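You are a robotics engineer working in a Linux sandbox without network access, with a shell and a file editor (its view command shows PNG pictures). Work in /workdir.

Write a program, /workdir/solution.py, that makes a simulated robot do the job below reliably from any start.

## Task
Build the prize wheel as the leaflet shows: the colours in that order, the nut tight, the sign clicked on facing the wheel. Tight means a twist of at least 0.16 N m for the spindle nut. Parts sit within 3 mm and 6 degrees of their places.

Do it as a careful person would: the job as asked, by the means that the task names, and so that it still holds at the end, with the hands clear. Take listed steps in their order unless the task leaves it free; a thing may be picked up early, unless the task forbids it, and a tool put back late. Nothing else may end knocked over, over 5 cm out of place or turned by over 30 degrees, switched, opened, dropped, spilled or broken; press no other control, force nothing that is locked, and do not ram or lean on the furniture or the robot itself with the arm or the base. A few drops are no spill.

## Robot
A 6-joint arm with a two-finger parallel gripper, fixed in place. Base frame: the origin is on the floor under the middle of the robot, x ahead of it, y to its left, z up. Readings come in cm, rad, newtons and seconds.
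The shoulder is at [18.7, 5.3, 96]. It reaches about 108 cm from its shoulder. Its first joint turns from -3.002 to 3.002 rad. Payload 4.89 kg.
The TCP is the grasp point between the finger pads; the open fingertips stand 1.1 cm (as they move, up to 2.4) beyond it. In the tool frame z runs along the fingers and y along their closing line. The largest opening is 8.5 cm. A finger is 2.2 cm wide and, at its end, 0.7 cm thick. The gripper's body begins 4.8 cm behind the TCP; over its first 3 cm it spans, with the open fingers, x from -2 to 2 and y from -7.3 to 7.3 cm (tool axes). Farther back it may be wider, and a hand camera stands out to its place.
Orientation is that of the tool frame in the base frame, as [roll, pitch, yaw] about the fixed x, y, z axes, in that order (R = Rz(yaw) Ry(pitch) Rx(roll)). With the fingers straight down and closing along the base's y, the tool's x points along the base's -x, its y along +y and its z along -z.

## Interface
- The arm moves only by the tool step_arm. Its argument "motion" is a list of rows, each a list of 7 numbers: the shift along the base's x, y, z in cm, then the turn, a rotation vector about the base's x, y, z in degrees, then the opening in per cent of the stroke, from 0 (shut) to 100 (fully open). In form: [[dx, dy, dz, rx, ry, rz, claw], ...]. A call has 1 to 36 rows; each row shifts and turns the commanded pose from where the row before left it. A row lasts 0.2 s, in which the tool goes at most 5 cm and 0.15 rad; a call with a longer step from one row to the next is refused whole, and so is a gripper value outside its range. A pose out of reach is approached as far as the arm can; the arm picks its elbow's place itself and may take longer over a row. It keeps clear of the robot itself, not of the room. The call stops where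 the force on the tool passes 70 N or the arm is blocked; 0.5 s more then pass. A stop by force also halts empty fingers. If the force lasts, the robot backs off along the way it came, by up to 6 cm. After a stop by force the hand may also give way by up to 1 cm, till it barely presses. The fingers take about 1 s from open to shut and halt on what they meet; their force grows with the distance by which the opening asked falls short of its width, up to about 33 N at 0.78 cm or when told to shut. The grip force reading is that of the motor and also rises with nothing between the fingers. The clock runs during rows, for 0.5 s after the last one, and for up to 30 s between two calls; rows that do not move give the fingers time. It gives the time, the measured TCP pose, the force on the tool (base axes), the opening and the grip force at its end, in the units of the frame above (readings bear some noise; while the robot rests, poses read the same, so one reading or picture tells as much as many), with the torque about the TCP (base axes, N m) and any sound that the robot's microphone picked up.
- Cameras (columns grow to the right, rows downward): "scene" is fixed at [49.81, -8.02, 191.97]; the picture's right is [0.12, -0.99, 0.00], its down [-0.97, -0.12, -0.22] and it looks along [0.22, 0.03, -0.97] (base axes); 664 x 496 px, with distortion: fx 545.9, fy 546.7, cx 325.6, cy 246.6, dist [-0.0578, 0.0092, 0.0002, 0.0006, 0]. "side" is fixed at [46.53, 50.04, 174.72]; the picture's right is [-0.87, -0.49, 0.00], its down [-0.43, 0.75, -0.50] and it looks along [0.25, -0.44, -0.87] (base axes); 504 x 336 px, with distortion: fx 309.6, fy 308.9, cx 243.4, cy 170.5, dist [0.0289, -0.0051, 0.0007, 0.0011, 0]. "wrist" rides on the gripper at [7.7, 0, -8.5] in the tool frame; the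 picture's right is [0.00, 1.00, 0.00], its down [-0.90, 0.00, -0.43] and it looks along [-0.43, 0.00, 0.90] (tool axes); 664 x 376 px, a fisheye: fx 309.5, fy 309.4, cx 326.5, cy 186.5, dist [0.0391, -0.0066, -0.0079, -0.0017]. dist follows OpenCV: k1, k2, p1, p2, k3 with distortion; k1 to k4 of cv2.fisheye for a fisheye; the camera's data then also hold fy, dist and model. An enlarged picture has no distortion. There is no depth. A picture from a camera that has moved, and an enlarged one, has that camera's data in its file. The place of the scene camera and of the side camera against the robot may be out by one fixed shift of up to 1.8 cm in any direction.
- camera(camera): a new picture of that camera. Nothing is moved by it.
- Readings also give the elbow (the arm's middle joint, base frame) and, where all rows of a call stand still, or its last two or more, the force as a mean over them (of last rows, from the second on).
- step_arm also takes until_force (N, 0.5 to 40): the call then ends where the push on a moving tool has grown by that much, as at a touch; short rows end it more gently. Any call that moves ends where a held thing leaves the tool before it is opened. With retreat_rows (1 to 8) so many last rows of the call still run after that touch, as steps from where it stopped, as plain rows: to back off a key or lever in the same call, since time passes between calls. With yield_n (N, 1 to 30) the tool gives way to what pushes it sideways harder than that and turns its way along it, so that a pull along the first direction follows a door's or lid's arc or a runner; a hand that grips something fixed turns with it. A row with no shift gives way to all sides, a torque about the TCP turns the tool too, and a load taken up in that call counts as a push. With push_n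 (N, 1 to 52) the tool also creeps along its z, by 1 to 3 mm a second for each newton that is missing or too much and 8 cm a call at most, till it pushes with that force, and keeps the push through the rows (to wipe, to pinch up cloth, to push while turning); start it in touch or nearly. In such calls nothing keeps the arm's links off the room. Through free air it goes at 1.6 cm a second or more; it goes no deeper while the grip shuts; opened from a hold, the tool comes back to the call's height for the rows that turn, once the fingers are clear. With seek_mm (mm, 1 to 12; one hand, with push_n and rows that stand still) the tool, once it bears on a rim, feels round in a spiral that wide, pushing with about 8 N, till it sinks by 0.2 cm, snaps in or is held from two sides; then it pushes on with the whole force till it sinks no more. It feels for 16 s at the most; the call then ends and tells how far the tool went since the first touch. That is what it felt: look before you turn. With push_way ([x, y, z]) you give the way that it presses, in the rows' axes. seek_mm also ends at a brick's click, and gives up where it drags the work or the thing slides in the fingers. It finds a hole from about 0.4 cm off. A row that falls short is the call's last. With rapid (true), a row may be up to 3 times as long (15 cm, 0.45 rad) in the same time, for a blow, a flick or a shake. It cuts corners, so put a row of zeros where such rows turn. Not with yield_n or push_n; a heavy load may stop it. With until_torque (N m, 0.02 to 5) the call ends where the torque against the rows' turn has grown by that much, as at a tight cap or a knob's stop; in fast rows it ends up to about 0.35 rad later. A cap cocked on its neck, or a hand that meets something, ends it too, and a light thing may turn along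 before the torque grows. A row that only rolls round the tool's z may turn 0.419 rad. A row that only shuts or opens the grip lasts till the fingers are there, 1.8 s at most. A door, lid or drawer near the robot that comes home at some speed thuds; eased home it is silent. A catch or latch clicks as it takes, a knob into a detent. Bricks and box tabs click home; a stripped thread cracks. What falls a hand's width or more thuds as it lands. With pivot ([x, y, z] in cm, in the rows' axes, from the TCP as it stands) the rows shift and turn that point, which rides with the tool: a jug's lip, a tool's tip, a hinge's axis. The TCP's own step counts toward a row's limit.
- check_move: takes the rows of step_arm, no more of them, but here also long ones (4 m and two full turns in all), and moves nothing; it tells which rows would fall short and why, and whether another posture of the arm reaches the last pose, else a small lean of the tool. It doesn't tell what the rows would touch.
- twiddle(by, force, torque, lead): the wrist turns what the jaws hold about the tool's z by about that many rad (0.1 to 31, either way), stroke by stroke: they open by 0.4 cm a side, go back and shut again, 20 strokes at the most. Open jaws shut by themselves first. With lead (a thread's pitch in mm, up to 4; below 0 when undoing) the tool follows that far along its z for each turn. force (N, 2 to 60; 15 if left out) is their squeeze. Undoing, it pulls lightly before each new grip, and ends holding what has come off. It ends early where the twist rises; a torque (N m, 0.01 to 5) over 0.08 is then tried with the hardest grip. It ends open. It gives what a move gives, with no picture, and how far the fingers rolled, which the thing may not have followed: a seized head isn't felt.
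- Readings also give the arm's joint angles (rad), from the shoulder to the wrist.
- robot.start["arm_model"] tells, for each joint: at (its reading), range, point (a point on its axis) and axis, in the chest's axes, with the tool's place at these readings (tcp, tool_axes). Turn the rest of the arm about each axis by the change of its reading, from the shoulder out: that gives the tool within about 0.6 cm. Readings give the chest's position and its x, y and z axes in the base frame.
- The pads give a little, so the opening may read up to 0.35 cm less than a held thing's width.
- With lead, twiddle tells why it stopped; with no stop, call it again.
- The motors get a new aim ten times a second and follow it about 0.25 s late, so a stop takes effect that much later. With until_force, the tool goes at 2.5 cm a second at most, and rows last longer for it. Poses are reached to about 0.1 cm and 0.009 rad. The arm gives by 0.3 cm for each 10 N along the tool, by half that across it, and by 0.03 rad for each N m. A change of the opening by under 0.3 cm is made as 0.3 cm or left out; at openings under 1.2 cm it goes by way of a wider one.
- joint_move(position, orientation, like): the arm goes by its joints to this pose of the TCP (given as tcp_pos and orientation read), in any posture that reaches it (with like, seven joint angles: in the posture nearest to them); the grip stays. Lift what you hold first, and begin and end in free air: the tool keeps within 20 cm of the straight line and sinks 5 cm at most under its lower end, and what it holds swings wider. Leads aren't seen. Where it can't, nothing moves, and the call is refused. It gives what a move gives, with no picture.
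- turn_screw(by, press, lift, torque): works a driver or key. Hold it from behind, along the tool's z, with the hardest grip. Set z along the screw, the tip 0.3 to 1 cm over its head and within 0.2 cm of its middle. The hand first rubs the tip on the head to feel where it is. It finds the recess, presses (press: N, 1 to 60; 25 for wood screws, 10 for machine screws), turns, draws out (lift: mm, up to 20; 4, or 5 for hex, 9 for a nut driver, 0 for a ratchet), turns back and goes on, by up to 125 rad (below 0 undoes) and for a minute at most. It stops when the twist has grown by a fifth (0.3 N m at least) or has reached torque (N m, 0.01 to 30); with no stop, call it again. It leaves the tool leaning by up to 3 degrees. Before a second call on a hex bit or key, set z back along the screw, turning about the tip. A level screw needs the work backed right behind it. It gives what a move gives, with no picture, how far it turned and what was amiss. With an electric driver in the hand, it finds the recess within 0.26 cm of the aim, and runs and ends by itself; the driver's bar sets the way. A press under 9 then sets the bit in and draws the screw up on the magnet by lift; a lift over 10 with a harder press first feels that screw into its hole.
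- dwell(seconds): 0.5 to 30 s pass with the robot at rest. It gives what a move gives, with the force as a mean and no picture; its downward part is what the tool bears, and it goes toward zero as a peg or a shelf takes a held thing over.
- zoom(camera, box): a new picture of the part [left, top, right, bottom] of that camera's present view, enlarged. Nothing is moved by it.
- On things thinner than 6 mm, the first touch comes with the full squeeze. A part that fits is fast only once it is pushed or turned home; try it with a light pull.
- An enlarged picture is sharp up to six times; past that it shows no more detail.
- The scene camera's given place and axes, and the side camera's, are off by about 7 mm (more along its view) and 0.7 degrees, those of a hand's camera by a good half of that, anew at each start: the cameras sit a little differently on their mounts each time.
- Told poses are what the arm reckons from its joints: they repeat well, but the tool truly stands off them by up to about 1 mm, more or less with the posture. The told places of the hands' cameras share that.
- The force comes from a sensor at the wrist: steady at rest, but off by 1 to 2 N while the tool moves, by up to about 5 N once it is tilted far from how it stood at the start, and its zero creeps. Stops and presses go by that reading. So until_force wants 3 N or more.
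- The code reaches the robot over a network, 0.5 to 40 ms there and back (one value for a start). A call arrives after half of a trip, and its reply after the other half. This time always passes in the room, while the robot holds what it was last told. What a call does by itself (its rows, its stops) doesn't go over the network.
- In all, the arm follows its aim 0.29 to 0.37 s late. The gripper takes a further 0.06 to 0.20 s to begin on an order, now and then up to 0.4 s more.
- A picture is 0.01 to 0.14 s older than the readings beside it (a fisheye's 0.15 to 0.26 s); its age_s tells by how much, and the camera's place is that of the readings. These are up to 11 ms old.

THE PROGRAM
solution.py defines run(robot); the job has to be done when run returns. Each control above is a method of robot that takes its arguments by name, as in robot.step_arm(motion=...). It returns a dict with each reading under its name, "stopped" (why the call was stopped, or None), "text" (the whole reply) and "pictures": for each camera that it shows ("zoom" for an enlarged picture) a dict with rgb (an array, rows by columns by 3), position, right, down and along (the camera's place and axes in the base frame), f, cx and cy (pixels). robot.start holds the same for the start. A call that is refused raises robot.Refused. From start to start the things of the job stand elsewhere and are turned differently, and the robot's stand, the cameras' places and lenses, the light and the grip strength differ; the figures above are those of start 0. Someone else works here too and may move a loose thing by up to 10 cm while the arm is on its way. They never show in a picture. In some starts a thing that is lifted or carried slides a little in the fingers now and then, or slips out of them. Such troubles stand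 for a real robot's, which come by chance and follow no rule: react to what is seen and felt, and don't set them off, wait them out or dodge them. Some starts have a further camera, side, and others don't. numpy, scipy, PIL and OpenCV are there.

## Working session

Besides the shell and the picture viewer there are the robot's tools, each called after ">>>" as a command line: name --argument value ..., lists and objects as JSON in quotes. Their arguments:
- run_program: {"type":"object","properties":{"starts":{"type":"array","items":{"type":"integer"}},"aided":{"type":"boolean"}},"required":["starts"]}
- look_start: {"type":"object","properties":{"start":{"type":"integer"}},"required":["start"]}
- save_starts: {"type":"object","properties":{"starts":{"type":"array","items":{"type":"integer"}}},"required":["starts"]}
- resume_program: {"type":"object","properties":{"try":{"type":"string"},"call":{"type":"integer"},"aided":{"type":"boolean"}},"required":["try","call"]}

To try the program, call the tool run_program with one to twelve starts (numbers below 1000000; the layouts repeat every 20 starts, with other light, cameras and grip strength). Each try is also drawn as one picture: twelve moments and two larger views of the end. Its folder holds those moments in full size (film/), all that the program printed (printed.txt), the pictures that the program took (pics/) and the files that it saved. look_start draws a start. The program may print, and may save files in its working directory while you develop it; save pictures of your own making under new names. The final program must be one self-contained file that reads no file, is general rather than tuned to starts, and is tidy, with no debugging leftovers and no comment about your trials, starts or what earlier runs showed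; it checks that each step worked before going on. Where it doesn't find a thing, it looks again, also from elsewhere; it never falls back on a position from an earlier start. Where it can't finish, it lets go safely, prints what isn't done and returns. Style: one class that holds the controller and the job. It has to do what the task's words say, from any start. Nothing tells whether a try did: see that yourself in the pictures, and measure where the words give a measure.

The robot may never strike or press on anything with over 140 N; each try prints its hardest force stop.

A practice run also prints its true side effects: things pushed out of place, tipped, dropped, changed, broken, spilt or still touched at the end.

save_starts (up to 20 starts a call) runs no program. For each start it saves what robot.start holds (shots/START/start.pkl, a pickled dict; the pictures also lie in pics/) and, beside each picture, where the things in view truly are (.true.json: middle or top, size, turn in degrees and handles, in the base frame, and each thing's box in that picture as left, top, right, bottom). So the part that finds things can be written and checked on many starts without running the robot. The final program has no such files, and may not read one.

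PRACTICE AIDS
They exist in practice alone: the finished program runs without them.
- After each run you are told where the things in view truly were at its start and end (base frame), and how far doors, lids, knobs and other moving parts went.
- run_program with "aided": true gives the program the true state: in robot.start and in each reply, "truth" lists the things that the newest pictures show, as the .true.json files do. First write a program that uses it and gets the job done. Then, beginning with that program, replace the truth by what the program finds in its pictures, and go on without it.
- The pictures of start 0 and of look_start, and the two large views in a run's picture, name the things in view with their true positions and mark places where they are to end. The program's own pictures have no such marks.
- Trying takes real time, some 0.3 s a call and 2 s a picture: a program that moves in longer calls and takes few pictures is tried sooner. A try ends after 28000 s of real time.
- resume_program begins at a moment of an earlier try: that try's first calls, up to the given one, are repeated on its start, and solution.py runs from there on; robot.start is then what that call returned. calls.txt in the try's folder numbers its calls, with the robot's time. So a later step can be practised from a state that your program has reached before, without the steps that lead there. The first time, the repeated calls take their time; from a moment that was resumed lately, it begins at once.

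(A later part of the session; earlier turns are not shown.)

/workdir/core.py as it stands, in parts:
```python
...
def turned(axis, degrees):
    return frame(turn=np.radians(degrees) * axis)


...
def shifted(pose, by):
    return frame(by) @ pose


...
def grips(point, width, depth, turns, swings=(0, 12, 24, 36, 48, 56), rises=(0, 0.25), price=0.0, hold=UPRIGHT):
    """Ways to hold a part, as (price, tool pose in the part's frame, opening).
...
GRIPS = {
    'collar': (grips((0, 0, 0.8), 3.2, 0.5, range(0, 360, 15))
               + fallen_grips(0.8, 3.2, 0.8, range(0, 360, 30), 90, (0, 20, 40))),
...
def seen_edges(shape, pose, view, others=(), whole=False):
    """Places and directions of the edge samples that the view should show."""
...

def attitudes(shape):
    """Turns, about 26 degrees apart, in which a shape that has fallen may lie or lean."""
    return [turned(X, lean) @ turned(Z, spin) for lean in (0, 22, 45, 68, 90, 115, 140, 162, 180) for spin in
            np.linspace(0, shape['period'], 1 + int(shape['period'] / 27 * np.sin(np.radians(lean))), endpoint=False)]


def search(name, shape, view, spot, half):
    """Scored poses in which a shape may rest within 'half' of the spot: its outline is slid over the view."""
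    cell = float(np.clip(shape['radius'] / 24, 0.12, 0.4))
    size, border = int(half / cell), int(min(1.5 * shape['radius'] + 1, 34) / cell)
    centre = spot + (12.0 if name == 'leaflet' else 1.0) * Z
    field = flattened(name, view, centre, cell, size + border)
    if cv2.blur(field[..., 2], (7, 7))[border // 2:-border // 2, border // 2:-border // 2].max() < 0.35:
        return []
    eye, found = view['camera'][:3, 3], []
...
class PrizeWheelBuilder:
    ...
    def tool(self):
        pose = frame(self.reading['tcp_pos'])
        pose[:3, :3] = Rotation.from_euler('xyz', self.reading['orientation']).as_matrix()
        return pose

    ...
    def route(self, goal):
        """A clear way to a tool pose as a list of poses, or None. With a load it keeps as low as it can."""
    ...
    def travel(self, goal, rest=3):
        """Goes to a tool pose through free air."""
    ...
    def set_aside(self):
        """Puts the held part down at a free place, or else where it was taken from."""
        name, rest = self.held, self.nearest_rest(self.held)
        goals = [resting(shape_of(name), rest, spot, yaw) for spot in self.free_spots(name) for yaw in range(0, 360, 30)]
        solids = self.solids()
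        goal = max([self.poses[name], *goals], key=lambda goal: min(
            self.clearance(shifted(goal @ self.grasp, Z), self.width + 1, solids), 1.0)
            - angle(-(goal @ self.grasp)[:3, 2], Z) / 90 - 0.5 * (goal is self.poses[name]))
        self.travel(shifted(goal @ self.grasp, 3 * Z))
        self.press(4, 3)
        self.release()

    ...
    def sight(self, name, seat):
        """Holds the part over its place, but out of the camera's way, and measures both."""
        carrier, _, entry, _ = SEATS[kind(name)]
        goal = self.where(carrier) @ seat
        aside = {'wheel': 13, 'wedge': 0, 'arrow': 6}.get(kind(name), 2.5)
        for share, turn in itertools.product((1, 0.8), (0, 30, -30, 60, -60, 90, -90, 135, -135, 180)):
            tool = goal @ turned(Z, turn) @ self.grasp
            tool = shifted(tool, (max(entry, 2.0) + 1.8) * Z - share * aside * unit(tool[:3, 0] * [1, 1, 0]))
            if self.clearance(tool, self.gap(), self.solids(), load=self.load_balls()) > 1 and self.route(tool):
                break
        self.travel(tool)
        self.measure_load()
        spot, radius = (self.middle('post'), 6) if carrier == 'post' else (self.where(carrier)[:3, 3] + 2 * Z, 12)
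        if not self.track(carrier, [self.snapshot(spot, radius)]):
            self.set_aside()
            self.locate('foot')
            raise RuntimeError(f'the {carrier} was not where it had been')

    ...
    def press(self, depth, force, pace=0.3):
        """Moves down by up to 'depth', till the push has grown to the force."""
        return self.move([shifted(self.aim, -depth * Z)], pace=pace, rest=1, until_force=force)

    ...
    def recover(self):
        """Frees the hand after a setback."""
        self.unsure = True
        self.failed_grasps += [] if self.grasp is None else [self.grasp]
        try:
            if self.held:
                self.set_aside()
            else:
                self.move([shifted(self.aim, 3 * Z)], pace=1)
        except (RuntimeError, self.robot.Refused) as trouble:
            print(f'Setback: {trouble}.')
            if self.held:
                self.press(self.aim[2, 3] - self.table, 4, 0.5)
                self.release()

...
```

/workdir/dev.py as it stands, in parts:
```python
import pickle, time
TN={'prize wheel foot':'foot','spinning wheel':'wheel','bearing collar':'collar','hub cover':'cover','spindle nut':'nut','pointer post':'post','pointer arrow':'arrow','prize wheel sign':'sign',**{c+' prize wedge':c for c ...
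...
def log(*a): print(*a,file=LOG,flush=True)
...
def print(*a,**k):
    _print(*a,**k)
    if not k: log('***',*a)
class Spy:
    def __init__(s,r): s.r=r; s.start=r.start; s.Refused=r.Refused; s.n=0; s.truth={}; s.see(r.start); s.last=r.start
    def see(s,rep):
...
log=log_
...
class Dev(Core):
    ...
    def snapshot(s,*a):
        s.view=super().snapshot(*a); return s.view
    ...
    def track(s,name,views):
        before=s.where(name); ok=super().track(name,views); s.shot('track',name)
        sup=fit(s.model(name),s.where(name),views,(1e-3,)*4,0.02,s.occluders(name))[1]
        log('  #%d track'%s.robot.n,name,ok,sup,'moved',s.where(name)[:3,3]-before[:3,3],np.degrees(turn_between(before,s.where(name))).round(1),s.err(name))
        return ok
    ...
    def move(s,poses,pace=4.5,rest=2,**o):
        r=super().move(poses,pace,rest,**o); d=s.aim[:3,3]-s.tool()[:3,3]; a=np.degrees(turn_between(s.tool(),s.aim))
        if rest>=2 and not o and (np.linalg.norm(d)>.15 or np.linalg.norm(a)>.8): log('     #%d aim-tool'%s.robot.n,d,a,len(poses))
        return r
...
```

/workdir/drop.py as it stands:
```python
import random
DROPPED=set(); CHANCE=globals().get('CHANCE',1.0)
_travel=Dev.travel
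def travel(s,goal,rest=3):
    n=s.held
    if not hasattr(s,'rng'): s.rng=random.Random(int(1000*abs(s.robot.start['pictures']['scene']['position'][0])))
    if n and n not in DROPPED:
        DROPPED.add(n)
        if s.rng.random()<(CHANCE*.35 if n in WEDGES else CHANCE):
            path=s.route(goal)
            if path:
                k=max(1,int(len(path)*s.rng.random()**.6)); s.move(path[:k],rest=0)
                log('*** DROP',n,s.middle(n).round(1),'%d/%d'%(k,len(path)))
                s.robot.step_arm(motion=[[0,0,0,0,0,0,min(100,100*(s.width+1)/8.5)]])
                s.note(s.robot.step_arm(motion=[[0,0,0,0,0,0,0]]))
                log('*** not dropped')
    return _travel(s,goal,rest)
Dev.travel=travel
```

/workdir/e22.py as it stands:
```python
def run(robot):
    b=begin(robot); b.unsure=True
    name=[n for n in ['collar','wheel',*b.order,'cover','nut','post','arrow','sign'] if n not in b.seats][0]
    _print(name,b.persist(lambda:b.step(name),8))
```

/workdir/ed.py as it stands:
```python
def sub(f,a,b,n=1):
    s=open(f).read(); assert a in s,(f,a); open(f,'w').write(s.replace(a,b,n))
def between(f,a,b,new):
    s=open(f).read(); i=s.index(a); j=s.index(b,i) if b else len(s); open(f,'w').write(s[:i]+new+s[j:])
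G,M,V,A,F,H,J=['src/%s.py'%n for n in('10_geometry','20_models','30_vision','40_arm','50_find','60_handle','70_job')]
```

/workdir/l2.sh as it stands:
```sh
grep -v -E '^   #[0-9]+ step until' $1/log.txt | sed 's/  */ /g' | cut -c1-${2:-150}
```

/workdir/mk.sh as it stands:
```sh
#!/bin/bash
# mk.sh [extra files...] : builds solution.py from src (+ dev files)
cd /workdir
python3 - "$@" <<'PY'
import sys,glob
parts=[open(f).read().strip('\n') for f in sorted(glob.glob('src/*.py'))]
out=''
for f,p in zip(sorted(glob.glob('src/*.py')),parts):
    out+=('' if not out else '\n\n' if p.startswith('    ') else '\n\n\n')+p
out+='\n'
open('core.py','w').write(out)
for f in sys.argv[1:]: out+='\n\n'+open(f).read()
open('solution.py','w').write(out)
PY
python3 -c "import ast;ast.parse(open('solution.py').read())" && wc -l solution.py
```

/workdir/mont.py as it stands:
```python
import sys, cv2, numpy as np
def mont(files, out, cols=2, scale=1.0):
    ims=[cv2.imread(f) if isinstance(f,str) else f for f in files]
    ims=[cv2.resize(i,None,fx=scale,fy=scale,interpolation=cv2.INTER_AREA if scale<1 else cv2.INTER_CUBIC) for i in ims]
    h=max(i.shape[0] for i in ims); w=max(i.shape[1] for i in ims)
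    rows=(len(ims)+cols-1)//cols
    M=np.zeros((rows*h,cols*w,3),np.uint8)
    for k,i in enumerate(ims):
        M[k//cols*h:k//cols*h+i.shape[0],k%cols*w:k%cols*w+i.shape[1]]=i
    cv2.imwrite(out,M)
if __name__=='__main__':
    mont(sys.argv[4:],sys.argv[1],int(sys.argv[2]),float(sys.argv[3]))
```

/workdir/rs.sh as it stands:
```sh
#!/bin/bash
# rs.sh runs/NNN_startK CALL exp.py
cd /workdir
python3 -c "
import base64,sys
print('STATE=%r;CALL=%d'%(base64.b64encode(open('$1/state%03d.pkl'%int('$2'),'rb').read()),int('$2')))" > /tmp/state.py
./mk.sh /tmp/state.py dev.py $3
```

>>> run_program --starts '[50,41,42,43,44,45]' --aided true

```text
start 50: the program crashed; ended at 206 s after 97 calls; force stops 0; side effects: none; picture: runs/033_start50/film.png
truly, at the start (base frame, cm): prize wheel foot middle [66.2, -3.9, 78.9], turned -89.0 degrees; bearing collar middle [60.2, 45.8, 75.8], turned 166.0 degrees; spinning wheel middle [63.3, 24.7, 77.4], turned -90.0 degrees; red prize wedge middle [60.2, -36.2, 77.3], turned -90.0 degrees; white prize wedge middle [89.5, -36.3, 76.4], turned 108.0 degrees; blue prize wedge middle [50.2, -36.2, 77.3], turned -90.0 degrees; yellow prize wedge middle [70.2, -44.1, 77.3], turned -90.0 degrees; green prize wedge middle [60.2, -44.1, 77.3], turned -90.0 degrees; pink prize wedge middle [70.2, -36.2, 77.3], turned -90.0 degrees; black prize wedge middle [47.3, 1.4, 76.4], turned -108.0 degrees; orange prize wedge middle [47.3, -15.7, 76.4], turned 62.0 degrees; hub cover middle [45.9, 12.3, 76.5], turned -15.0 degrees; pointer post middle [52.0, 16.4, 80.2], turned -90.0 degrees; pointer arrow middle [59.7, -55.1, 75.6], turned 62.0 degrees; spindle nut middle [61.4, 40.9, 75.7], turned 178.0 degrees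; prize wheel sign middle [81.4, 36.0, 76.0], turned 49.0 degrees
truly, at the end (base frame, cm): prize wheel foot middle [66.2, -3.9, 78.9], turned -89.0 degrees; bearing collar middle [63.3, -3.9, 77.0], turned -162.0 degrees; spinning wheel middle [67.7, 15.3, 77.4], turned -90.0 degrees; red prize wedge middle [60.2, -36.2, 77.3], turned -90.0 degrees; white prize wedge middle [89.5, -36.3, 76.4], turned 108.0 degrees; blue prize wedge middle [50.2, -36.2, 77.3], turned -90.0 degrees; yellow prize wedge middle [70.2, -44.1, 77.3], turned -90.0 degrees; green prize wedge middle [60.2, -44.1, 77.3], turned -90.0 degrees; pink prize wedge middle [70.2, -36.2, 77.3], turned -90.0 degrees; black prize wedge middle [47.3, 1.4, 76.4], turned -108.0 degrees; orange prize wedge middle [47.3, -15.7, 76.4], turned 62.0 degrees; hub cover middle [45.9, 12.3, 76.5], turned -15.0 degrees; pointer post middle [52.0, 16.4, 80.2], turned -90.0 degrees; pointer arrow middle [59.7, -55.1, 75.6], turned 62.0 degrees; spindle nut middle [61.4, 40.9, 75.7], turned 178.0 degrees; prize wheel sign middle [81.4, 36.0, 76.0], turned 49.0 degrees
Setback: the collar has slipped out of the fingers.
Setback: the wheel has slipped out of the fingers.
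Traceback (most recent call last):
  File "solution.py", line 1571, in run
    missing = builder.build()
  File "solution.py", line 1558, in build
    if not self.persist(lambda: self.step(name), 14):
           ~~~~~~~~~~~~^^^^^^^^^^^^^^^^^^^^^^^^^^^^^
  File "solution.py", line 1545, in persist
    if action():
       ~~~~~~^^
  File "solution.py", line 1558, in <lambda>
    if not self.persist(lambda: self.step(name), 14):
                                ~~~~~~~~~^^^^^^
  File "solution.py", line 1676, in step
    return super().step(name)
           ~~~~~~~~~~~~^^^^^^
  File "solution.py", line 1476, in step
    views = self.locate(name)
  File "solution.py", line 1642, in locate
    v=super().locate(name); s.shot('loc',name)
  File "solution.py", line 1086, in locate
    for first in self.sightings(name):
                 ~~~~~~~~~~~~~~^^^^^^
  File "solution.py", line 1074, in sightings
    if self.hunt(name, views, spot, half):
       ~~~~~~~~~^^^^^^^^^^^^^^^^^^^^^^^^^
  File "solution.py", line 1638, in hunt
    t0=time.time(); ok=super().hunt(name,views,spot,half); log('  #%d hunt'%s.robot.n,name,ok,s.err(name),'%.0fs'%(time.time()-t0)); s.shot('hunt',name,views[0]); return ok
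                       ~~~~~~~~~~~~^^^^^^^^^^^^^^^^^^^^^^
  File "solution.py", line 1040, in hunt
    found = [self.scored(name, fit(shape, pose, views[:1], free, 0.4), views[:1], []) for pose in starts]
             ~~~~~~~~~~~^^^^^^^^^^^^^^^^^^^^^^^^^^^^^^^^^^^^^^^^^^^^^^^^^^^^^^^^^^^^^
  File "solution.py", line 985, in scored
    shown = max(len(seen_edges(shape, pose, view, others)[0]) / len(seen_edges(shape, pose, view, whole=True)[0])
  File "solution.py", line 985, in <genexpr>
    shown = max(len(seen_edges(shape, pose, view, others)[0]) / len(seen_edges(shape, pose, view, whole=True)[0])
                ~~~~~~~~~~~~~~~~~~~~~~~~~~~~~~~~~~~~~~~~~~~~~~^~~~~~~~~~~~~~~~~~~~~~~~~~~~~~~~~~~~~~~~~~~~~~~~~~~
ZeroDivisionError: division by zero

start 41: the program ran to its end; ended at 778 s after 173 calls; force stops 0; side effects: none; picture: runs/033_start41/film.png
truly, at the start (base frame, cm): prize wheel foot middle [66.4, 0.4, 78.9], turned -91.0 degrees; bearing collar middle [61.7, 51.1, 75.8], turned 115.0 degrees; spinning wheel middle [63.4, 27.3, 77.4], turned -86.0 degrees; red prize wedge middle [60.2, -31.2, 77.3], turned -90.0 degrees; white prize wedge middle [68.0, -13.9, 76.4], turned 95.0 degrees; blue prize wedge middle [47.8, -24.6, 77.3], turned 36.0 degrees; yellow prize wedge middle [84.1, -38.0, 76.4], turned 142.0 degrees; green prize wedge middle [50.9, -48.1, 76.4], turned 155.0 degrees; pink prize wedge middle [70.2, -31.2, 77.3], turned -90.0 degrees; black prize wedge middle [47.0, -9.3, 76.4], turned -99.0 degrees; orange prize wedge middle [45.0, 6.3, 76.4], turned 10.0 degrees; hub cover middle [45.2, 39.5, 76.6], turned 166.0 degrees; pointer post middle [52.7, 18.2, 80.2], turned -86.0 degrees; pointer arrow middle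 [61.4, -39.4, 76.5], turned 89.0 degrees; spindle nut middle [65.0, 44.7, 75.7], turned 106.0 degrees; prize wheel sign middle [75.9, 41.5, 76.2], turned 2.0 degrees
truly, at the end (base frame, cm): prize wheel foot middle [66.4, 0.4, 78.9], turned -91.0 degrees; bearing collar middle [62.7, 32.5, 77.3], turned 103.0 degrees; spinning wheel middle [63.4, 27.3, 77.4], turned -86.0 degrees; red prize wedge middle [60.2, -31.2, 77.3], turned -90.0 degrees; white prize wedge middle [68.0, -13.9, 76.4], turned 95.0 degrees; blue prize wedge middle [47.8, -24.6, 77.3], turned 36.0 degrees; yellow prize wedge middle [84.1, -38.0, 76.4], turned 142.0 degrees; green prize wedge middle [50.9, -48.1, 76.4], turned 155.0 degrees; pink prize wedge middle [70.2, -31.2, 77.3], turned -90.0 degrees; black prize wedge middle [47.0, -9.3, 76.4], turned -99.0 degrees; orange prize wedge middle [45.0, 6.3, 76.4], turned 10.0 degrees; hub cover middle [45.2, 39.5, 76.6], turned 166.0 degrees; pointer post middle [52.7, 18.2, 80.2], turned -86.0 degrees; pointer arrow middle [61.4, -39.4, 76.5], turned 89.0 degrees; spindle nut middle [65.0, 44.7, 75.7], turned 106.0 degrees; prize wheel sign middle [75.9, 41.5, 76.2], turned 2.0 degrees
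Setback: the collar has slipped out of the fingers.
Setback: there is no way to grip the collar.
Setback: there is no way to grip the collar.
Setback: there is no way to grip the collar.
Setback: there is no way to grip the collar.
Setback: there is no way to grip the collar.
Setback: there is no way to grip the collar.
Setback: there is no way to grip the collar.
Setback: there is no way to grip the collar.
Setback: there is no way to grip the collar.
Setback: there is no way to grip the collar.
Setback: there is no way to grip the collar.
Setback: there is no way to grip the collar.
Setback: there is no way to grip the collar.
Not done: not fitted: collar, wheel, red, white, blue, yellow, green, pink, black, orange, cover, nut, post, arrow, sign.

start 42: the program crashed; ended at 258 s after 123 calls; force stops 0; side effects: none; picture: runs/033_start42/film.png
truly, at the start (base frame, cm): prize wheel foot middle [70.0, 0.1, 78.9], turned -79.0 degrees; bearing collar middle [52.4, 13.3, 75.8], turned 0.0 degrees; spinning wheel middle [68.3, 29.7, 77.4], turned -90.0 degrees; red prize wedge middle [63.1, -29.8, 77.3], turned -89.0 degrees; white prize wedge middle [74.6, -17.7, 77.3], turned -11.0 degrees; blue prize wedge middle [51.2, -35.9, 77.3], turned 93.0 degrees; yellow prize wedge middle [81.6, -39.6, 76.7], turned 6.0 degrees; green prize wedge middle [63.2, -37.7, 77.3], turned -89.0 degrees; pink prize wedge middle [73.1, -29.8, 77.3], turned -89.0 degrees; black prize wedge middle [50.4, -6.4, 76.4], turned -131.0 degrees; orange prize wedge middle [52.9, -19.1, 77.3], turned 101.0 degrees; hub cover middle [52.1, 5.6, 76.0], turned 17.0 degrees; pointer post middle [57.0, 21.4, 80.2], turned -90.0 degrees; pointer arrow middle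 [62.9, -48.5, 75.6], turned 79.0 degrees; spindle nut middle [62.0, 52.5, 75.7], turned -46.0 degrees; prize wheel sign middle [78.7, 39.5, 78.9], turned -90.0 degrees
truly, at the end (base frame, cm): prize wheel foot middle [65.2, 13.9, 78.9], turned -109.0 degrees; bearing collar middle [62.4, 14.8, 77.0], turned 4.0 degrees; spinning wheel middle [69.2, 33.6, 77.4], turned -93.0 degrees; red prize wedge middle [63.1, -29.8, 77.3], turned -89.0 degrees; white prize wedge middle [74.6, -17.7, 77.3], turned -11.0 degrees; blue prize wedge middle [51.2, -35.9, 77.3], turned 93.0 degrees; yellow prize wedge middle [81.6, -39.6, 76.7], turned 6.0 degrees; green prize wedge middle [63.2, -37.7, 77.3], turned -89.0 degrees; pink prize wedge middle [73.1, -29.8, 77.3], turned -89.0 degrees; black prize wedge middle [50.4, -6.4, 76.4], turned -131.0 degrees; orange prize wedge middle [52.9, -19.1, 77.3], turned 101.0 degrees; hub cover middle [52.1, 5.6, 76.0], turned 17.0 degrees; pointer post middle [57.7, 25.7, 80.2], turned -91.0 degrees; pointer arrow middle [62.9, -48.5, 75.6], turned 79.0 degrees; spindle nut middle [62.0, 52.5, 75.7], turned -46.0 degrees; prize wheel sign middle [79.9, 43.2, 78.9], turned -92.0 degrees
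Setback: the collar has slipped out of the fingers.
Setback: the foot was not where it had been.
Setback: the wheel has slipped out of the fingers.
Traceback (most recent call last):
  File "solution.py", line 1571, in run
    missing = builder.build()
  File "solution.py", line 1558, in build
    if not self.persist(lambda: self.step(name), 14):
           ~~~~~~~~~~~~^^^^^^^^^^^^^^^^^^^^^^^^^^^^^
  File "solution.py", line 1545, in persist
    if action():
       ~~~~~~^^
  File "solution.py", line 1558, in <lambda>
    if not self.persist(lambda: self.step(name), 14):
                                ~~~~~~~~~^^^^^^
  File "solution.py", line 1676, in step
    return super().step(name)
           ~~~~~~~~~~~~^^^^^^
  File "solution.py", line 1476, in step
    views = self.locate(name)
  File "solution.py", line 1642, in locate
    v=super().locate(name); s.shot('loc',name)
  File "solution.py", line 1086, in locate
    for first in self.sightings(name):
                 ~~~~~~~~~~~~~~^^^^^^
  File "solution.py", line 1074, in sightings
    if self.hunt(name, views, spot, half):
       ~~~~~~~~~^^^^^^^^^^^^^^^^^^^^^^^^^
  File "solution.py", line 1638, in hunt
    t0=time.time(); ok=super().hunt(name,views,spot,half); log('  #%d hunt'%s.robot.n,name,ok,s.err(name),'%.0fs'%(time.time()-t0)); s.shot('hunt',name,views[0]); return ok
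                       ~~~~~~~~~~~~^^^^^^^^^^^^^^^^^^^^^^
  File "solution.py", line 1040, in hunt
    found = [self.scored(name, fit(shape, pose, views[:1], free, 0.4), views[:1], []) for pose in starts]
             ~~~~~~~~~~~^^^^^^^^^^^^^^^^^^^^^^^^^^^^^^^^^^^^^^^^^^^^^^^^^^^^^^^^^^^^^
  File "solution.py", line 985, in scored
    shown = max(len(seen_edges(shape, pose, view, others)[0]) / len(seen_edges(shape, pose, view, whole=True)[0])
  File "solution.py", line 985, in <genexpr>
    shown = max(len(seen_edges(shape, pose, view, others)[0]) / len(seen_edges(shape, pose, view, whole=True)[0])
                ~~~~~~~~~~~~~~~~~~~~~~~~~~~~~~~~~~~~~~~~~~~~~~^~~~~~~~~~~~~~~~~~~~~~~~~~~~~~~~~~~~~~~~~~~~~~~~~~~
ZeroDivisionError: division by zero

start 43: the program crashed; ended at 201 s after 97 calls; force stops 0; side effects: none; picture: runs/033_start43/film.png
truly, at the start (base frame, cm): prize wheel foot middle [65.0, -4.0, 78.9], turned -94.0 degrees; bearing collar middle [44.0, 12.1, 75.8], turned 61.0 degrees; spinning wheel middle [63.3, 24.7, 77.4], turned -90.0 degrees; red prize wedge middle [60.5, -36.4, 77.3], turned -90.0 degrees; white prize wedge middle [71.5, -20.7, 76.8], turned 142.0 degrees; blue prize wedge middle [45.2, -34.0, 77.2], turned 20.0 degrees; yellow prize wedge middle [78.0, -46.0, 77.0], turned -45.0 degrees; green prize wedge middle [48.5, -47.0, 77.3], turned -25.0 degrees; pink prize wedge middle [70.5, -36.4, 77.3], turned -90.0 degrees; black prize wedge middle [58.7, -23.7, 77.2], turned 77.0 degrees; orange prize wedge middle [46.2, 2.8, 76.4], turned -46.0 degrees; hub cover middle [58.0, 46.5, 76.0], turned -116.0 degrees; pointer post middle [52.0, 16.4, 80.2], turned -90.0 degrees; pointer arrow middle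 [46.6, -7.9, 75.6], turned -108.0 degrees; spindle nut middle [49.8, 43.4, 75.7], turned -93.0 degrees; prize wheel sign middle [79.8, 30.4, 76.0], turned -19.0 degrees
truly, at the end (base frame, cm): prize wheel foot middle [65.0, -4.0, 78.9], turned -94.0 degrees; bearing collar middle [62.1, -3.8, 77.0], turned 172.0 degrees; spinning wheel middle [72.6, 1.7, 78.6], turned -93.0 degrees; red prize wedge middle [60.5, -36.4, 77.3], turned -90.0 degrees; white prize wedge middle [71.5, -20.7, 76.8], turned 142.0 degrees; blue prize wedge middle [45.2, -34.0, 77.2], turned 20.0 degrees; yellow prize wedge middle [78.0, -46.0, 77.0], turned -45.0 degrees; green prize wedge middle [48.5, -47.0, 77.3], turned -25.0 degrees; pink prize wedge middle [70.5, -36.4, 77.3], turned -90.0 degrees; black prize wedge middle [58.7, -23.7, 77.2], turned 77.0 degrees; orange prize wedge middle [46.2, 2.8, 76.4], turned -46.0 degrees; hub cover middle [58.0, 46.5, 76.0], turned -116.0 degrees; pointer post middle [52.0, 16.4, 80.2], turned -90.0 degrees; pointer arrow middle [46.6, -7.9, 75.6], turned -108.0 degrees; spindle nut middle [49.8, 43.4, 75.7], turned -93.0 degrees; prize wheel sign middle [79.8, 30.4, 76.0], turned -19.0 degrees
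Setback: the collar has slipped out of the fingers.
Setback: the wheel has slipped out of the fingers.
Traceback (most recent call last):
  File "solution.py", line 1571, in run
    missing = builder.build()
  File "solution.py", line 1558, in build
    if not self.persist(lambda: self.step(name), 14):
           ~~~~~~~~~~~~^^^^^^^^^^^^^^^^^^^^^^^^^^^^^
  File "solution.py", line 1545, in persist
    if action():
       ~~~~~~^^
  File "solution.py", line 1558, in <lambda>
    if not self.persist(lambda: self.step(name), 14):
                                ~~~~~~~~~^^^^^^
  File "solution.py", line 1676, in step
    return super().step(name)
           ~~~~~~~~~~~~^^^^^^
  File "solution.py", line 1476, in step
    views = self.locate(name)
  File "solution.py", line 1642, in locate
    v=super().locate(name); s.shot('loc',name)
  File "solution.py", line 1086, in locate
    for first in self.sightings(name):
                 ~~~~~~~~~~~~~~^^^^^^
  File "solution.py", line 1074, in sightings
    if self.hunt(name, views, spot, half):
       ~~~~~~~~~^^^^^^^^^^^^^^^^^^^^^^^^^
  File "solution.py", line 1638, in hunt
    t0=time.time(); ok=super().hunt(name,views,spot,half); log('  #%d hunt'%s.robot.n,name,ok,s.err(name),'%.0fs'%(time.time()-t0)); s.shot('hunt',name,views[0]); return ok
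                       ~~~~~~~~~~~~^^^^^^^^^^^^^^^^^^^^^^
  File "solution.py", line 1040, in hunt
    found = [self.scored(name, fit(shape, pose, views[:1], free, 0.4), views[:1], []) for pose in starts]
             ~~~~~~~~~~~^^^^^^^^^^^^^^^^^^^^^^^^^^^^^^^^^^^^^^^^^^^^^^^^^^^^^^^^^^^^^
  File "solution.py", line 985, in scored
    shown = max(len(seen_edges(shape, pose, view, others)[0]) / len(seen_edges(shape, pose, view, whole=True)[0])
  File "solution.py", line 985, in <genexpr>
    shown = max(len(seen_edges(shape, pose, view, others)[0]) / len(seen_edges(shape, pose, view, whole=True)[0])
                ~~~~~~~~~~~~~~~~~~~~~~~~~~~~~~~~~~~~~~~~~~~~~~^~~~~~~~~~~~~~~~~~~~~~~~~~~~~~~~~~~~~~~~~~~~~~~~~~~
ZeroDivisionError: division by zero

start 44: the program crashed; ended at 203 s after 98 calls; force stops 0; side effects: none; picture: runs/033_start44/film.png
truly, at the start (base frame, cm): prize wheel foot middle [62.9, 1.9, 78.9], turned 1.0 degrees; bearing collar middle [46.4, 9.8, 75.8], turned -87.0 degrees; spinning wheel middle [58.3, 29.7, 77.4], turned -90.0 degrees; red prize wedge middle [54.7, -33.7, 77.3], turned -82.0 degrees; white prize wedge middle [67.8, -17.4, 77.1], turned 179.0 degrees; blue prize wedge middle [40.7, -11.6, 76.4], turned 49.0 degrees; yellow prize wedge middle [65.1, -38.8, 77.3], turned -87.0 degrees; green prize wedge middle [44.0, -51.5, 76.4], turned -84.0 degrees; pink prize wedge middle [64.7, -30.9, 77.3], turned -87.0 degrees; black prize wedge middle [54.2, -23.5, 77.3], turned -87.0 degrees; orange prize wedge middle [42.5, -25.8, 77.3], turned -2.0 degrees; hub cover middle [42.7, 42.1, 76.9], turned -55.0 degrees; pointer post middle [47.0, 21.4, 80.2], turned -90.0 degrees; pointer arrow middle [44.4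, -38.4, 76.5], turned -120.0 degrees; spindle nut middle [50.1, -5.6, 75.7], turned 10.0 degrees; prize wheel sign middle [66.0, 43.8, 76.3], turned -179.0 degrees
truly, at the end (base frame, cm): prize wheel foot middle [62.9, 1.9, 78.9], turned 1.0 degrees; bearing collar middle [62.9, -1.0, 77.0], turned -83.0 degrees; spinning wheel middle [62.0, 21.3, 78.6], turned -33.0 degrees; red prize wedge middle [54.7, -33.7, 77.3], turned -82.0 degrees; white prize wedge middle [67.8, -17.4, 77.1], turned 179.0 degrees; blue prize wedge middle [40.7, -11.6, 76.4], turned 49.0 degrees; yellow prize wedge middle [65.1, -38.8, 77.3], turned -87.0 degrees; green prize wedge middle [44.0, -51.5, 76.4], turned -84.0 degrees; pink prize wedge middle [64.7, -30.9, 77.3], turned -87.0 degrees; black prize wedge middle [54.2, -23.5, 77.3], turned -87.0 degrees; orange prize wedge middle [42.5, -25.8, 77.3], turned -2.0 degrees; hub cover middle [42.7, 42.1, 76.9], turned -55.0 degrees; pointer post middle [47.0, 21.4, 80.2], turned -90.0 degrees; pointer arrow middle [44.4, -38.4, 76.5], turned -120.0 degrees; spindle nut middle [50.1, -5.6, 75.7], turned 10.0 degrees; prize wheel sign middle [66.0, 43.8, 76.3], turned -179.0 degrees
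Setback: the collar has slipped out of the fingers.
Setback: the wheel has slipped out of the fingers.
Traceback (most recent call last):
  File "solution.py", line 1571, in run
    missing = builder.build()
  File "solution.py", line 1558, in build
    if not self.persist(lambda: self.step(name), 14):
           ~~~~~~~~~~~~^^^^^^^^^^^^^^^^^^^^^^^^^^^^^
  File "solution.py", line 1545, in persist
    if action():
       ~~~~~~^^
  File "solution.py", line 1558, in <lambda>
    if not self.persist(lambda: self.step(name), 14):
                                ~~~~~~~~~^^^^^^
  File "solution.py", line 1676, in step
    return super().step(name)
           ~~~~~~~~~~~~^^^^^^
  File "solution.py", line 1476, in step
    views = self.locate(name)
  File "solution.py", line 1642, in locate
    v=super().locate(name); s.shot('loc',name)
  File "solution.py", line 1086, in locate
    for first in self.sightings(name):
                 ~~~~~~~~~~~~~~^^^^^^
  File "solution.py", line 1074, in sightings
    if self.hunt(name, views, spot, half):
       ~~~~~~~~~^^^^^^^^^^^^^^^^^^^^^^^^^
  File "solution.py", line 1638, in hunt
    t0=time.time(); ok=super().hunt(name,views,spot,half); log('  #%d hunt'%s.robot.n,name,ok,s.err(name),'%.0fs'%(time.time()-t0)); s.shot('hunt',name,views[0]); return ok
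                       ~~~~~~~~~~~~^^^^^^^^^^^^^^^^^^^^^^
  File "solution.py", line 1040, in hunt
    found = [self.scored(name, fit(shape, pose, views[:1], free, 0.4), views[:1], []) for pose in starts]
             ~~~~~~~~~~~^^^^^^^^^^^^^^^^^^^^^^^^^^^^^^^^^^^^^^^^^^^^^^^^^^^^^^^^^^^^^
  File "solution.py", line 985, in scored
    shown = max(len(seen_edges(shape, pose, view, others)[0]) / len(seen_edges(shape, pose, view, whole=True)[0])
  File "solution.py", line 985, in <genexpr>
    shown = max(len(seen_edges(shape, pose, view, others)[0]) / len(seen_edges(shape, pose, view, whole=True)[0])
                ~~~~~~~~~~~~~~~~~~~~~~~~~~~~~~~~~~~~~~~~~~~~~~^~~~~~~~~~~~~~~~~~~~~~~~~~~~~~~~~~~~~~~~~~~~~~~~~~~
ZeroDivisionError: division by zero

start 45: the program crashed; ended at 205 s after 97 calls; force stops 0; side effects: none; picture: runs/033_start45/film.png
truly, at the start (base frame, cm): prize wheel foot middle [71.0, -4.8, 78.9], turned -177.0 degrees; bearing collar middle [56.3, 51.1, 75.8], turned -156.0 degrees; spinning wheel middle [68.3, 29.7, 77.4], turned -90.0 degrees; red prize wedge middle [65.1, -35.2, 77.3], turned -96.0 degrees; white prize wedge middle [75.2, -23.3, 77.3], turned -90.0 degrees; blue prize wedge middle [55.2, -31.2, 77.3], turned -90.0 degrees; yellow prize wedge middle [98.6, -26.6, 76.4], turned 79.0 degrees; green prize wedge middle [64.2, -50.6, 76.4], turned 34.0 degrees; pink prize wedge middle [88.2, -25.8, 76.4], turned -5.0 degrees; black prize wedge middle [55.1, -6.2, 76.4], turned 159.0 degrees; orange prize wedge middle [55.2, -23.3, 77.3], turned -90.0 degrees; hub cover middle [51.3, 31.1, 76.9], turned -178.0 degrees; pointer post middle [57.0, 21.4, 80.2], turned -90.0 degrees; pointer arrow middle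 [55.5, -39.1, 76.5], turned -90.0 degrees; spindle nut middle [49.3, 23.5, 75.9], turned 165.0 degrees; prize wheel sign middle [79.7, 13.8, 76.0], turned 164.0 degrees
truly, at the end (base frame, cm): prize wheel foot middle [71.0, -4.8, 78.9], turned -177.0 degrees; bearing collar middle [70.9, -1.9, 77.0], turned 146.0 degrees; spinning wheel middle [70.7, 21.7, 77.4], turned -108.0 degrees; red prize wedge middle [65.1, -35.2, 77.3], turned -96.0 degrees; white prize wedge middle [75.2, -23.3, 77.3], turned -90.0 degrees; blue prize wedge middle [55.2, -31.2, 77.3], turned -90.0 degrees; yellow prize wedge middle [98.6, -26.6, 76.4], turned 79.0 degrees; green prize wedge middle [64.2, -50.6, 76.4], turned 34.0 degrees; pink prize wedge middle [88.2, -25.8, 76.4], turned -5.0 degrees; black prize wedge middle [55.1, -6.2, 76.4], turned 159.0 degrees; orange prize wedge middle [55.2, -23.3, 77.3], turned -90.0 degrees; hub cover middle [51.3, 31.1, 76.9], turned -178.0 degrees; pointer post middle [57.0, 21.4, 80.2], turned -90.0 degrees; pointer arrow middle [55.5, -39.1, 76.5], turned -90.0 degrees; spindle nut middle [49.3, 23.5, 75.9], turned 165.0 degrees; prize wheel sign middle [80.2, 13.0, 76.4], turned 155.0 degrees
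Setback: the collar has slipped out of the fingers.
Setback: the wheel has slipped out of the fingers.
Traceback (most recent call last):
  File "solution.py", line 1571, in run
    missing = builder.build()
  File "solution.py", line 1558, in build
    if not self.persist(lambda: self.step(name), 14):
           ~~~~~~~~~~~~^^^^^^^^^^^^^^^^^^^^^^^^^^^^^
  File "solution.py", line 1545, in persist
    if action():
       ~~~~~~^^
  File "solution.py", line 1558, in <lambda>
    if not self.persist(lambda: self.step(name), 14):
                                ~~~~~~~~~^^^^^^
  File "solution.py", line 1676, in step
    return super().step(name)
           ~~~~~~~~~~~~^^^^^^
  File "solution.py", line 1476, in step
    views = self.locate(name)
  File "solution.py", line 1642, in locate
    v=super().locate(name); s.shot('loc',name)
  File "solution.py", line 1086, in locate
    for first in self.sightings(name):
                 ~~~~~~~~~~~~~~^^^^^^
  File "solution.py", line 1074, in sightings
    if self.hunt(name, views, spot, half):
       ~~~~~~~~~^^^^^^^^^^^^^^^^^^^^^^^^^
  File "solution.py", line 1638, in hunt
    t0=time.time(); ok=super().hunt(name,views,spot,half); log('  #%d hunt'%s.robot.n,name,ok,s.err(name),'%.0fs'%(time.time()-t0)); s.shot('hunt',name,views[0]); return ok
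                       ~~~~~~~~~~~~^^^^^^^^^^^^^^^^^^^^^^
  File "solution.py", line 1040, in hunt
    found = [self.scored(name, fit(shape, pose, views[:1], free, 0.4), views[:1], []) for pose in starts]
             ~~~~~~~~~~~^^^^^^^^^^^^^^^^^^^^^^^^^^^^^^^^^^^^^^^^^^^^^^^^^^^^^^^^^^^^^
  File "solution.py", line 985, in scored
    shown = max(len(seen_edges(shape, pose, view, others)[0]) / len(seen_edges(shape, pose, view, whole=True)[0])
  File "solution.py", line 985, in <genexpr>
    shown = max(len(seen_edges(shape, pose, view, others)[0]) / len(seen_edges(shape, pose, view, whole=True)[0])
                ~~~~~~~~~~~~~~~~~~~~~~~~~~~~~~~~~~~~~~~~~~~~~~^~~~~~~~~~~~~~~~~~~~~~~~~~~~~~~~~~~~~~~~~~~~~~~~~~~
ZeroDivisionError: division by zero
```

```bash
cd /workdir && bash l2.sh runs/033_start42 200 | tail -22; bash l2.sh runs/033_start41 200 | sed -n 3,14p; ls runs/033_start42/*.jpg runs/033_start41/*.jpg | head -30 | xargs -n1 basename | tr '\n' ' '
```

```text
 #58 hunt collar True err [-0.05 0.01 -0.03] tilt 178.3/0 10s
 #62 located collar 0.92 [69.5 -1.3 77. ] err [ 0.03 0.03 -0.02] tilt 178.2/0 aside 2.50 above -0.06 turn 179.5
 #70 load collar [0.94 0.98] moved [-0.02 0. 0.01] [0.1 0.3 0.1] err [ 0.1 -0.07 0.02] tilt 0.2/0
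 #71 track foot False [0.2] moved [0. 0. 0.] [0. 0. 0.] err [ 0.72 -7.02 -0.01] tilt 0.0/0
 #77 recognise foot False [70.02 0.08 78.89] 2.5 err [ 4.82 -13.82 -0.01] tilt 0.0/0
 #79 recognise foot True [70.02 0.08 78.89] 12 err [ 0.02 -0.2 0.01] tilt 0.3/0
 #81 located foot 0.69 [65.2 13.8 78.9] err [-0.02 -0.12 0. ] tilt 0.3/0 
*** Setback: the foot was not where it had been.
#82 step collar t=176
 #86 hunt collar True err [ 0.07 -0.06 -0.05] tilt 89.3/90 7s
 #90 located collar 0.89 [55.6 39.3 77.4] err [ 0.07 -0.01 -0. ] tilt 89.1/90 
 plan collar True price 1.44 width 3.20 tool tilt 53 -> 36 0.5s [62.42 14.72 76.26]
 #98 load collar [0.64 1. ] moved [-0.08 -0.08 -0. ] [ 0.5 0.4 -0.2] err [0.03 0.04 0.05] tilt 0.7/1
 #99 track foot True [0.73] moved [-0.07 0.03 0. ] [0. 0. 0.] err [-0.09 -0.09 0. ] tilt 0.3/0
 #102 pushed collar True short -0.02
#104 step collar t=227
 #108 located collar 0.85 [62.5 14.8 77.1] err [ 0.07 -0.04 0.12] tilt 4.1/0 aside 0.11 above 0.05 turn 4.4
 seat collar [0.95 0.88] before [0.11 0.05 4.41] after [ 0.05 -0.01 0.25]
#108 step wheel t=233
 #112 located wheel 0.94 [69.2 33.5 77.4] err [-0.05 -0.07 0.02] tilt 0.2/0 
*** Setback: the wheel has slipped out of the fingers.
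#119 step wheel t=250
 cover err [ 20.52 -87.5 0.81] tilt 83.3/14
#39 step collar t=62
 #44 located collar 0.93 [61.7 51.2 75.7] err [ 0.02 0.1 -0.11] tilt 0.4/0 
*** DROP collar [63.3 31.9 81.4] 10/26
*** Setback: the collar has slipped out of the fingers.
#54 step collar t=126
 #58 hunt collar True err [-0. 0.04 -0.18] tilt 179.0/0 6s
 #62 located collar 0.94 [62.7 32.6 77.1] err [ 0. 0.07 -0.16] tilt 178.9/0 
*** Setback: there is no way to grip the collar.
#63 step collar t=173
 #67 hunt collar True err [-0.02 0.01 -0.13] tilt 178.9/0 6s
 #71 located collar 0.93 [62.7 32.6 77.2] err [-0.01 0.06 -0.14] tilt 179.0/0 
d029_loc_foot.jpg d044_loc_collar.jpg d047_refit_collar.jpg d058_hunt_collar.jpg d062_loc_collar.jpg d067_hunt_collar.jpg d071_loc_collar.jpg d076_hunt_collar.jpg d080_loc_collar.jpg d085_hunt_collar.jpg d089_loc_collar.jpg d094_hunt_collar.jpg d098_loc_collar.jpg d103_hunt_collar.jpg d107_loc_collar.jpg d112_hunt_collar.jpg d116_loc_collar.jpg d121_hunt_collar.jpg d125_loc_collar.jpg d130_hunt_collar.jpg d134_loc_collar.jpg d139_hunt_collar.jpg d143_loc_collar.jpg d148_hunt_collar.jpg d152_loc_collar.jpg d157_hunt_collar.jpg d161_loc_collar.jpg d166_hunt_collar.jpg d170_loc_collar.jpg d029_loc_foot.jpg 
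```

```bash
cd /workdir && grep -E "^ *#(4[0-9]|5[0-9]|6[0-9]|7[0-9]|8[0-2]) " runs/033_start42/log.txt | sed 's/  */ /g' | cut -c1-210; grep DROP runs/033_start42/log.txt; R=runs/033_start42; python3 mont.py a.jpg 3 0.6 $R/d062_loc_collar.jpg $R/d071_track_foot.jpg $R/d077_rec_foot.jpg $R/d079_rec_foot.jpg runs/033_start41/d062_loc_collar.jpg runs/033_start41/d058_hunt_collar.jpg
```

```text
 #44 located collar 0.96 [52.4 13.3 75.8] err [-0.04 0.01 0.03] tilt 0.2/0 
 #52 step p [69.5 -1.25 87.21] f [-0.3 0.2 -0.4] gap 4.21 | heard: thud
#54 step collar t=120
 #58 hunt collar True err [-0.05 0.01 -0.03] tilt 178.3/0 10s
 #62 located collar 0.92 [69.5 -1.3 77. ] err [ 0.03 0.03 -0.02] tilt 178.2/0 aside 2.50 above -0.06 turn 179.5
 #70 load collar [0.94 0.98] moved [-0.02 0. 0.01] [0.1 0.3 0.1] err [ 0.1 -0.07 0.02] tilt 0.2/0
 #71 track foot False [0.2] moved [0. 0. 0.] [0. 0. 0.] err [ 0.72 -7.02 -0.01] tilt 0.0/0
 #73 step until_force=3 p [53.9 39.79 79.28] f [-0.4 0.5 0.3] gap 2.96 | stopped in row 10: force
 #77 recognise foot False [70.02 0.08 78.89] 2.5 err [ 4.82 -13.82 -0.01] tilt 0.0/0
 #79 recognise foot True [70.02 0.08 78.89] 12 err [ 0.02 -0.2 0.01] tilt 0.3/0
 #81 located foot 0.69 [65.2 13.8 78.9] err [-0.02 -0.12 0. ] tilt 0.3/0 
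#82 step collar t=176
*** DROP collar [69.5 -1.2 85.5] 12/13
```

View /workdir/a.jpg

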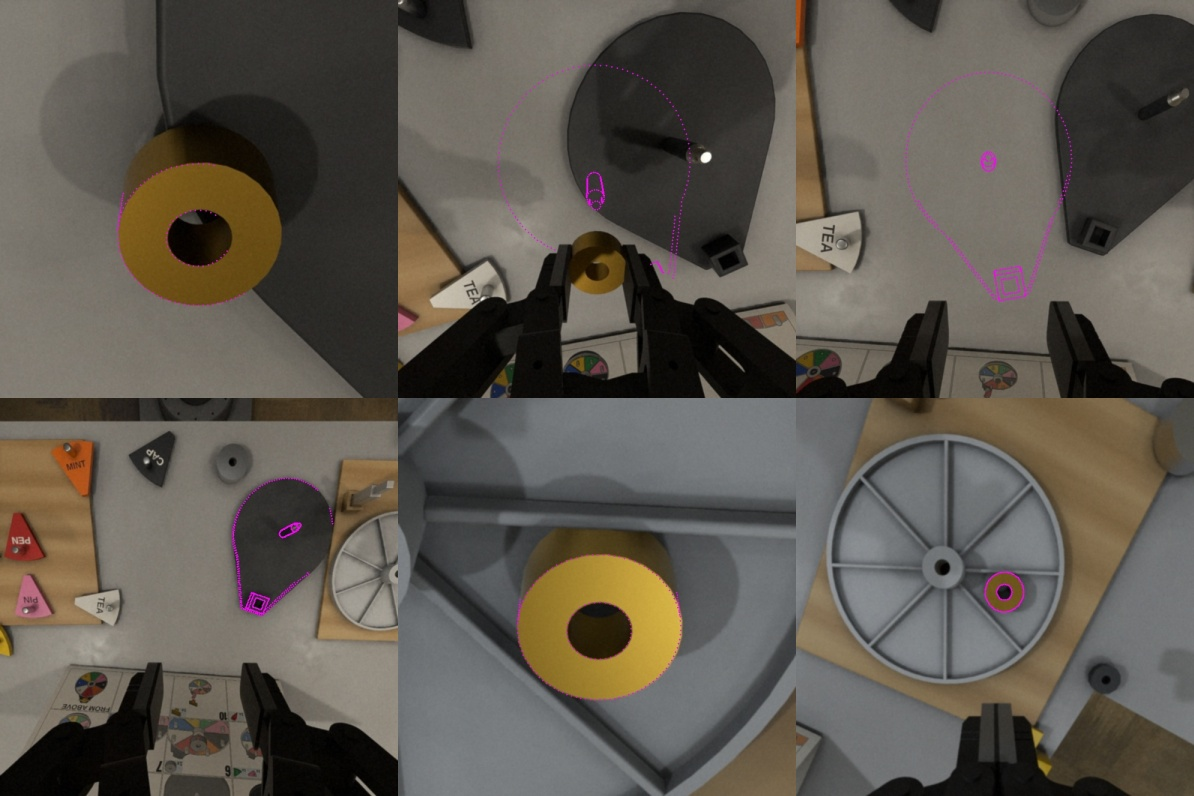

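```bash
cd /workdir && python3 - <<'E'
from ed import *
sub(F,"""        shown = max(len(seen_edges(shape, pose, view, others)[0]) / len(seen_edges(shape, pose, view, whole=True)[0])
                    for view in views)
""","""        shown = max(len(seen_edges(shape, pose, view, others)[0])
                    / (len(seen_edges(shape, pose, view, whole=True)[0]) + 1) for view in views)
""")
between(V,"def attitudes(shape):","def search(",'''def attitudes(shape):
    """Turns, about 26 degrees apart, in which a shape that has fallen may lie or lean. A broad one only leans."""
    leans = (0, 22, 45, 68, 90, 115, 140, 162, 180) if shape['radius'] < 8 else (0, 10, 20, 32)
    return [turned(X, lean) @ turned(Z, spin) for lean in leans for spin in
            np.linspace(0, shape['period'], 1 + int(shape['period'] / 27 * np.sin(np.radians(lean))), endpoint=False)]


''')
sub(M,"'collar': (grips((0, 0, 0.8), 3.2, 0.5, range(0, 360, 15))","'collar': (grips((0, 0, 0.8), 3.2, 0.5, range(0, 360, 15), rises=(0, 0.25, 0.55))")
sub(H,"""        self.travel(shifted(goal @ self.grasp, 3 * Z))
        self.press(4, 3)
""","""        tool = goal @ self.grasp
        high = shifted(tool, max(self.aim[2, 3] - tool[2, 3], 3) * Z)
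        if self.route(high):
            self.travel(high, rest=0)
        self.travel(shifted(tool, 3 * Z))
        self.press(4, 3)
""")
sub(H,"""        if not self.track(carrier, [self.snapshot(spot, radius)]):
            self.set_aside()
""","""        if not self.track(carrier, [self.snapshot(spot, radius)]):
            self.move([shifted(self.aim, 5 * Z)], pace=1.5)
            self.set_aside()
""")
sub(J,"""        except (RuntimeError, self.robot.Refused) as trouble:
            print(f'Setback: {trouble}.')
            if self.held:""","""        except Exception as trouble:
            print(f'Setback: {trouble}.')
            if self.held:""")
sub(J,"""            except (RuntimeError, self.robot.Refused) as trouble:
                print(f'Setback: {trouble}.')
                self.recover()""","""            except Exception as trouble:
                print(f'Setback: {trouble}.')
                self.recover()""")
sub('dev.py',"    if not k: log('***',*a)\n","    if not k: log('***',*a)\n    if sys.exc_info()[0] not in (None,RuntimeError): log('*** BUG',traceback.format_exc()[-900:])\n")
sub('dev.py',"import pickle, time","import pickle, time, sys, traceback")
E
ls runs/033_start4[134]/*.pkl runs/033_start50/*.pkl; ./rs.sh runs/033_start43 $(ls runs/033_start43/*.pkl | tail -1 | grep -o '[0-9]*\.pkl' | tr -d '.pkl') e22.py
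```

```text
runs/033_start41/state039.pkl
runs/033_start41/state054.pkl
runs/033_start41/state063.pkl
runs/033_start41/state072.pkl
runs/033_start41/state081.pkl
runs/033_start41/state090.pkl
runs/033_start41/state099.pkl
runs/033_start41/state108.pkl
runs/033_start41/state117.pkl
runs/033_start41/state126.pkl
runs/033_start41/state135.pkl
runs/033_start41/state144.pkl
runs/033_start41/state153.pkl
runs/033_start41/state162.pkl
runs/033_start43/state039.pkl
runs/033_start43/state054.pkl
runs/033_start43/state075.pkl
runs/033_start43/state079.pkl
runs/033_start43/state093.pkl
runs/033_start44/state039.pkl
runs/033_start44/state054.pkl
runs/033_start44/state076.pkl
runs/033_start44/state080.pkl
runs/033_start44/state094.pkl
runs/033_start50/state039.pkl
runs/033_start50/state054.pkl
runs/033_start50/state075.pkl
runs/033_start50/state079.pkl
runs/033_start50/state093.pkl
1711 solution.py
```

>>> resume_program --try "033_start43" --call 93 --aided true

```text
start 43: the program ran to its end; ended at 245 s after 25 calls; force stops 0; side effects: none; picture: runs/034_start43/film.png
truly, at the start (base frame, cm): prize wheel foot middle [65.0, -4.0, 78.9], turned -94.0 degrees; bearing collar middle [44.0, 12.1, 75.8], turned 61.0 degrees; spinning wheel middle [63.3, 24.7, 77.4], turned -90.0 degrees; red prize wedge middle [60.5, -36.4, 77.3], turned -90.0 degrees; white prize wedge middle [71.5, -20.7, 76.8], turned 142.0 degrees; blue prize wedge middle [45.2, -34.0, 77.2], turned 20.0 degrees; yellow prize wedge middle [78.0, -46.0, 77.0], turned -45.0 degrees; green prize wedge middle [48.5, -47.0, 77.3], turned -25.0 degrees; pink prize wedge middle [70.5, -36.4, 77.3], turned -90.0 degrees; black prize wedge middle [58.7, -23.7, 77.2], turned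 77.0 degrees; orange prize wedge middle [46.2, 2.8, 76.4], turned -46.0 degrees; hub cover middle [58.0, 46.5, 76.0], turned -116.0 degrees; pointer post middle [52.0, 16.4, 80.2], turned -90.0 degrees; pointer arrow middle [46.6, -7.9, 75.6], turned -108.0 degrees; spindle nut middle [49.8, 43.4, 75.7], turned -93.0 degrees; prize wheel sign middle [79.8, 30.4, 76.0], turned -19.0 degrees
truly, at the end (base frame, cm): prize wheel foot middle [65.0, -4.0, 78.9], turned -94.0 degrees; bearing collar middle [62.1, -3.8, 77.0], turned 172.0 degrees; spinning wheel middle [62.1, -3.9, 79.3], turned -93.0 degrees; red prize wedge middle [60.5, -36.4, 77.3], turned -90.0 degrees; white prize wedge middle [71.5, -20.7, 76.8], turned 142.0 degrees; blue prize wedge middle [45.2, -34.0, 77.2], turned 20.0 degrees; yellow prize wedge middle [78.0, -46.0, 77.0], turned -45.0 degrees; green prize wedge middle [48.5, -47.0, 77.3], turned -25.0 degrees; pink prize wedge middle [70.5, -36.4, 77.3], turned -90.0 degrees; black prize wedge middle [58.7, -23.7, 77.2], turned 77.0 degrees; orange prize wedge middle [46.2, 2.8, 76.4], turned -46.0 degrees; hub cover middle [58.0, 46.5, 76.0], turned -116.0 degrees; pointer post middle [52.0, 16.4, 80.2], turned -90.0 degrees; pointer arrow middle [46.6, -7.9, 75.6], turned -108.0 degrees; spindle nut middle [49.8, 43.4, 75.7], turned -93.0 degrees; prize wheel sign middle [79.8, 30.4, 76.0], turned -19.0 degrees
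wheel True
```

```bash
cd /workdir && bash l2.sh runs/034_start43 | head -4; ./mk.sh dev.py drop.py
```

```text
#93 step wheel t=193
 #97 hunt wheel True err [ 0.05 0.03 -0.02] tilt 12.8/13 10s
 #101 located wheel 0.96 [72.7 1.7 78.6] err [0.05 0.03 0.01] tilt 12.8/13 
 #109 load wheel [0.68 0.89] moved [ 0.03 0.04 -0. ] [ 0. -0.1 0. ] err [ 0.02 0.1 -0.02] tilt 0.4/0
1722 solution.py
```

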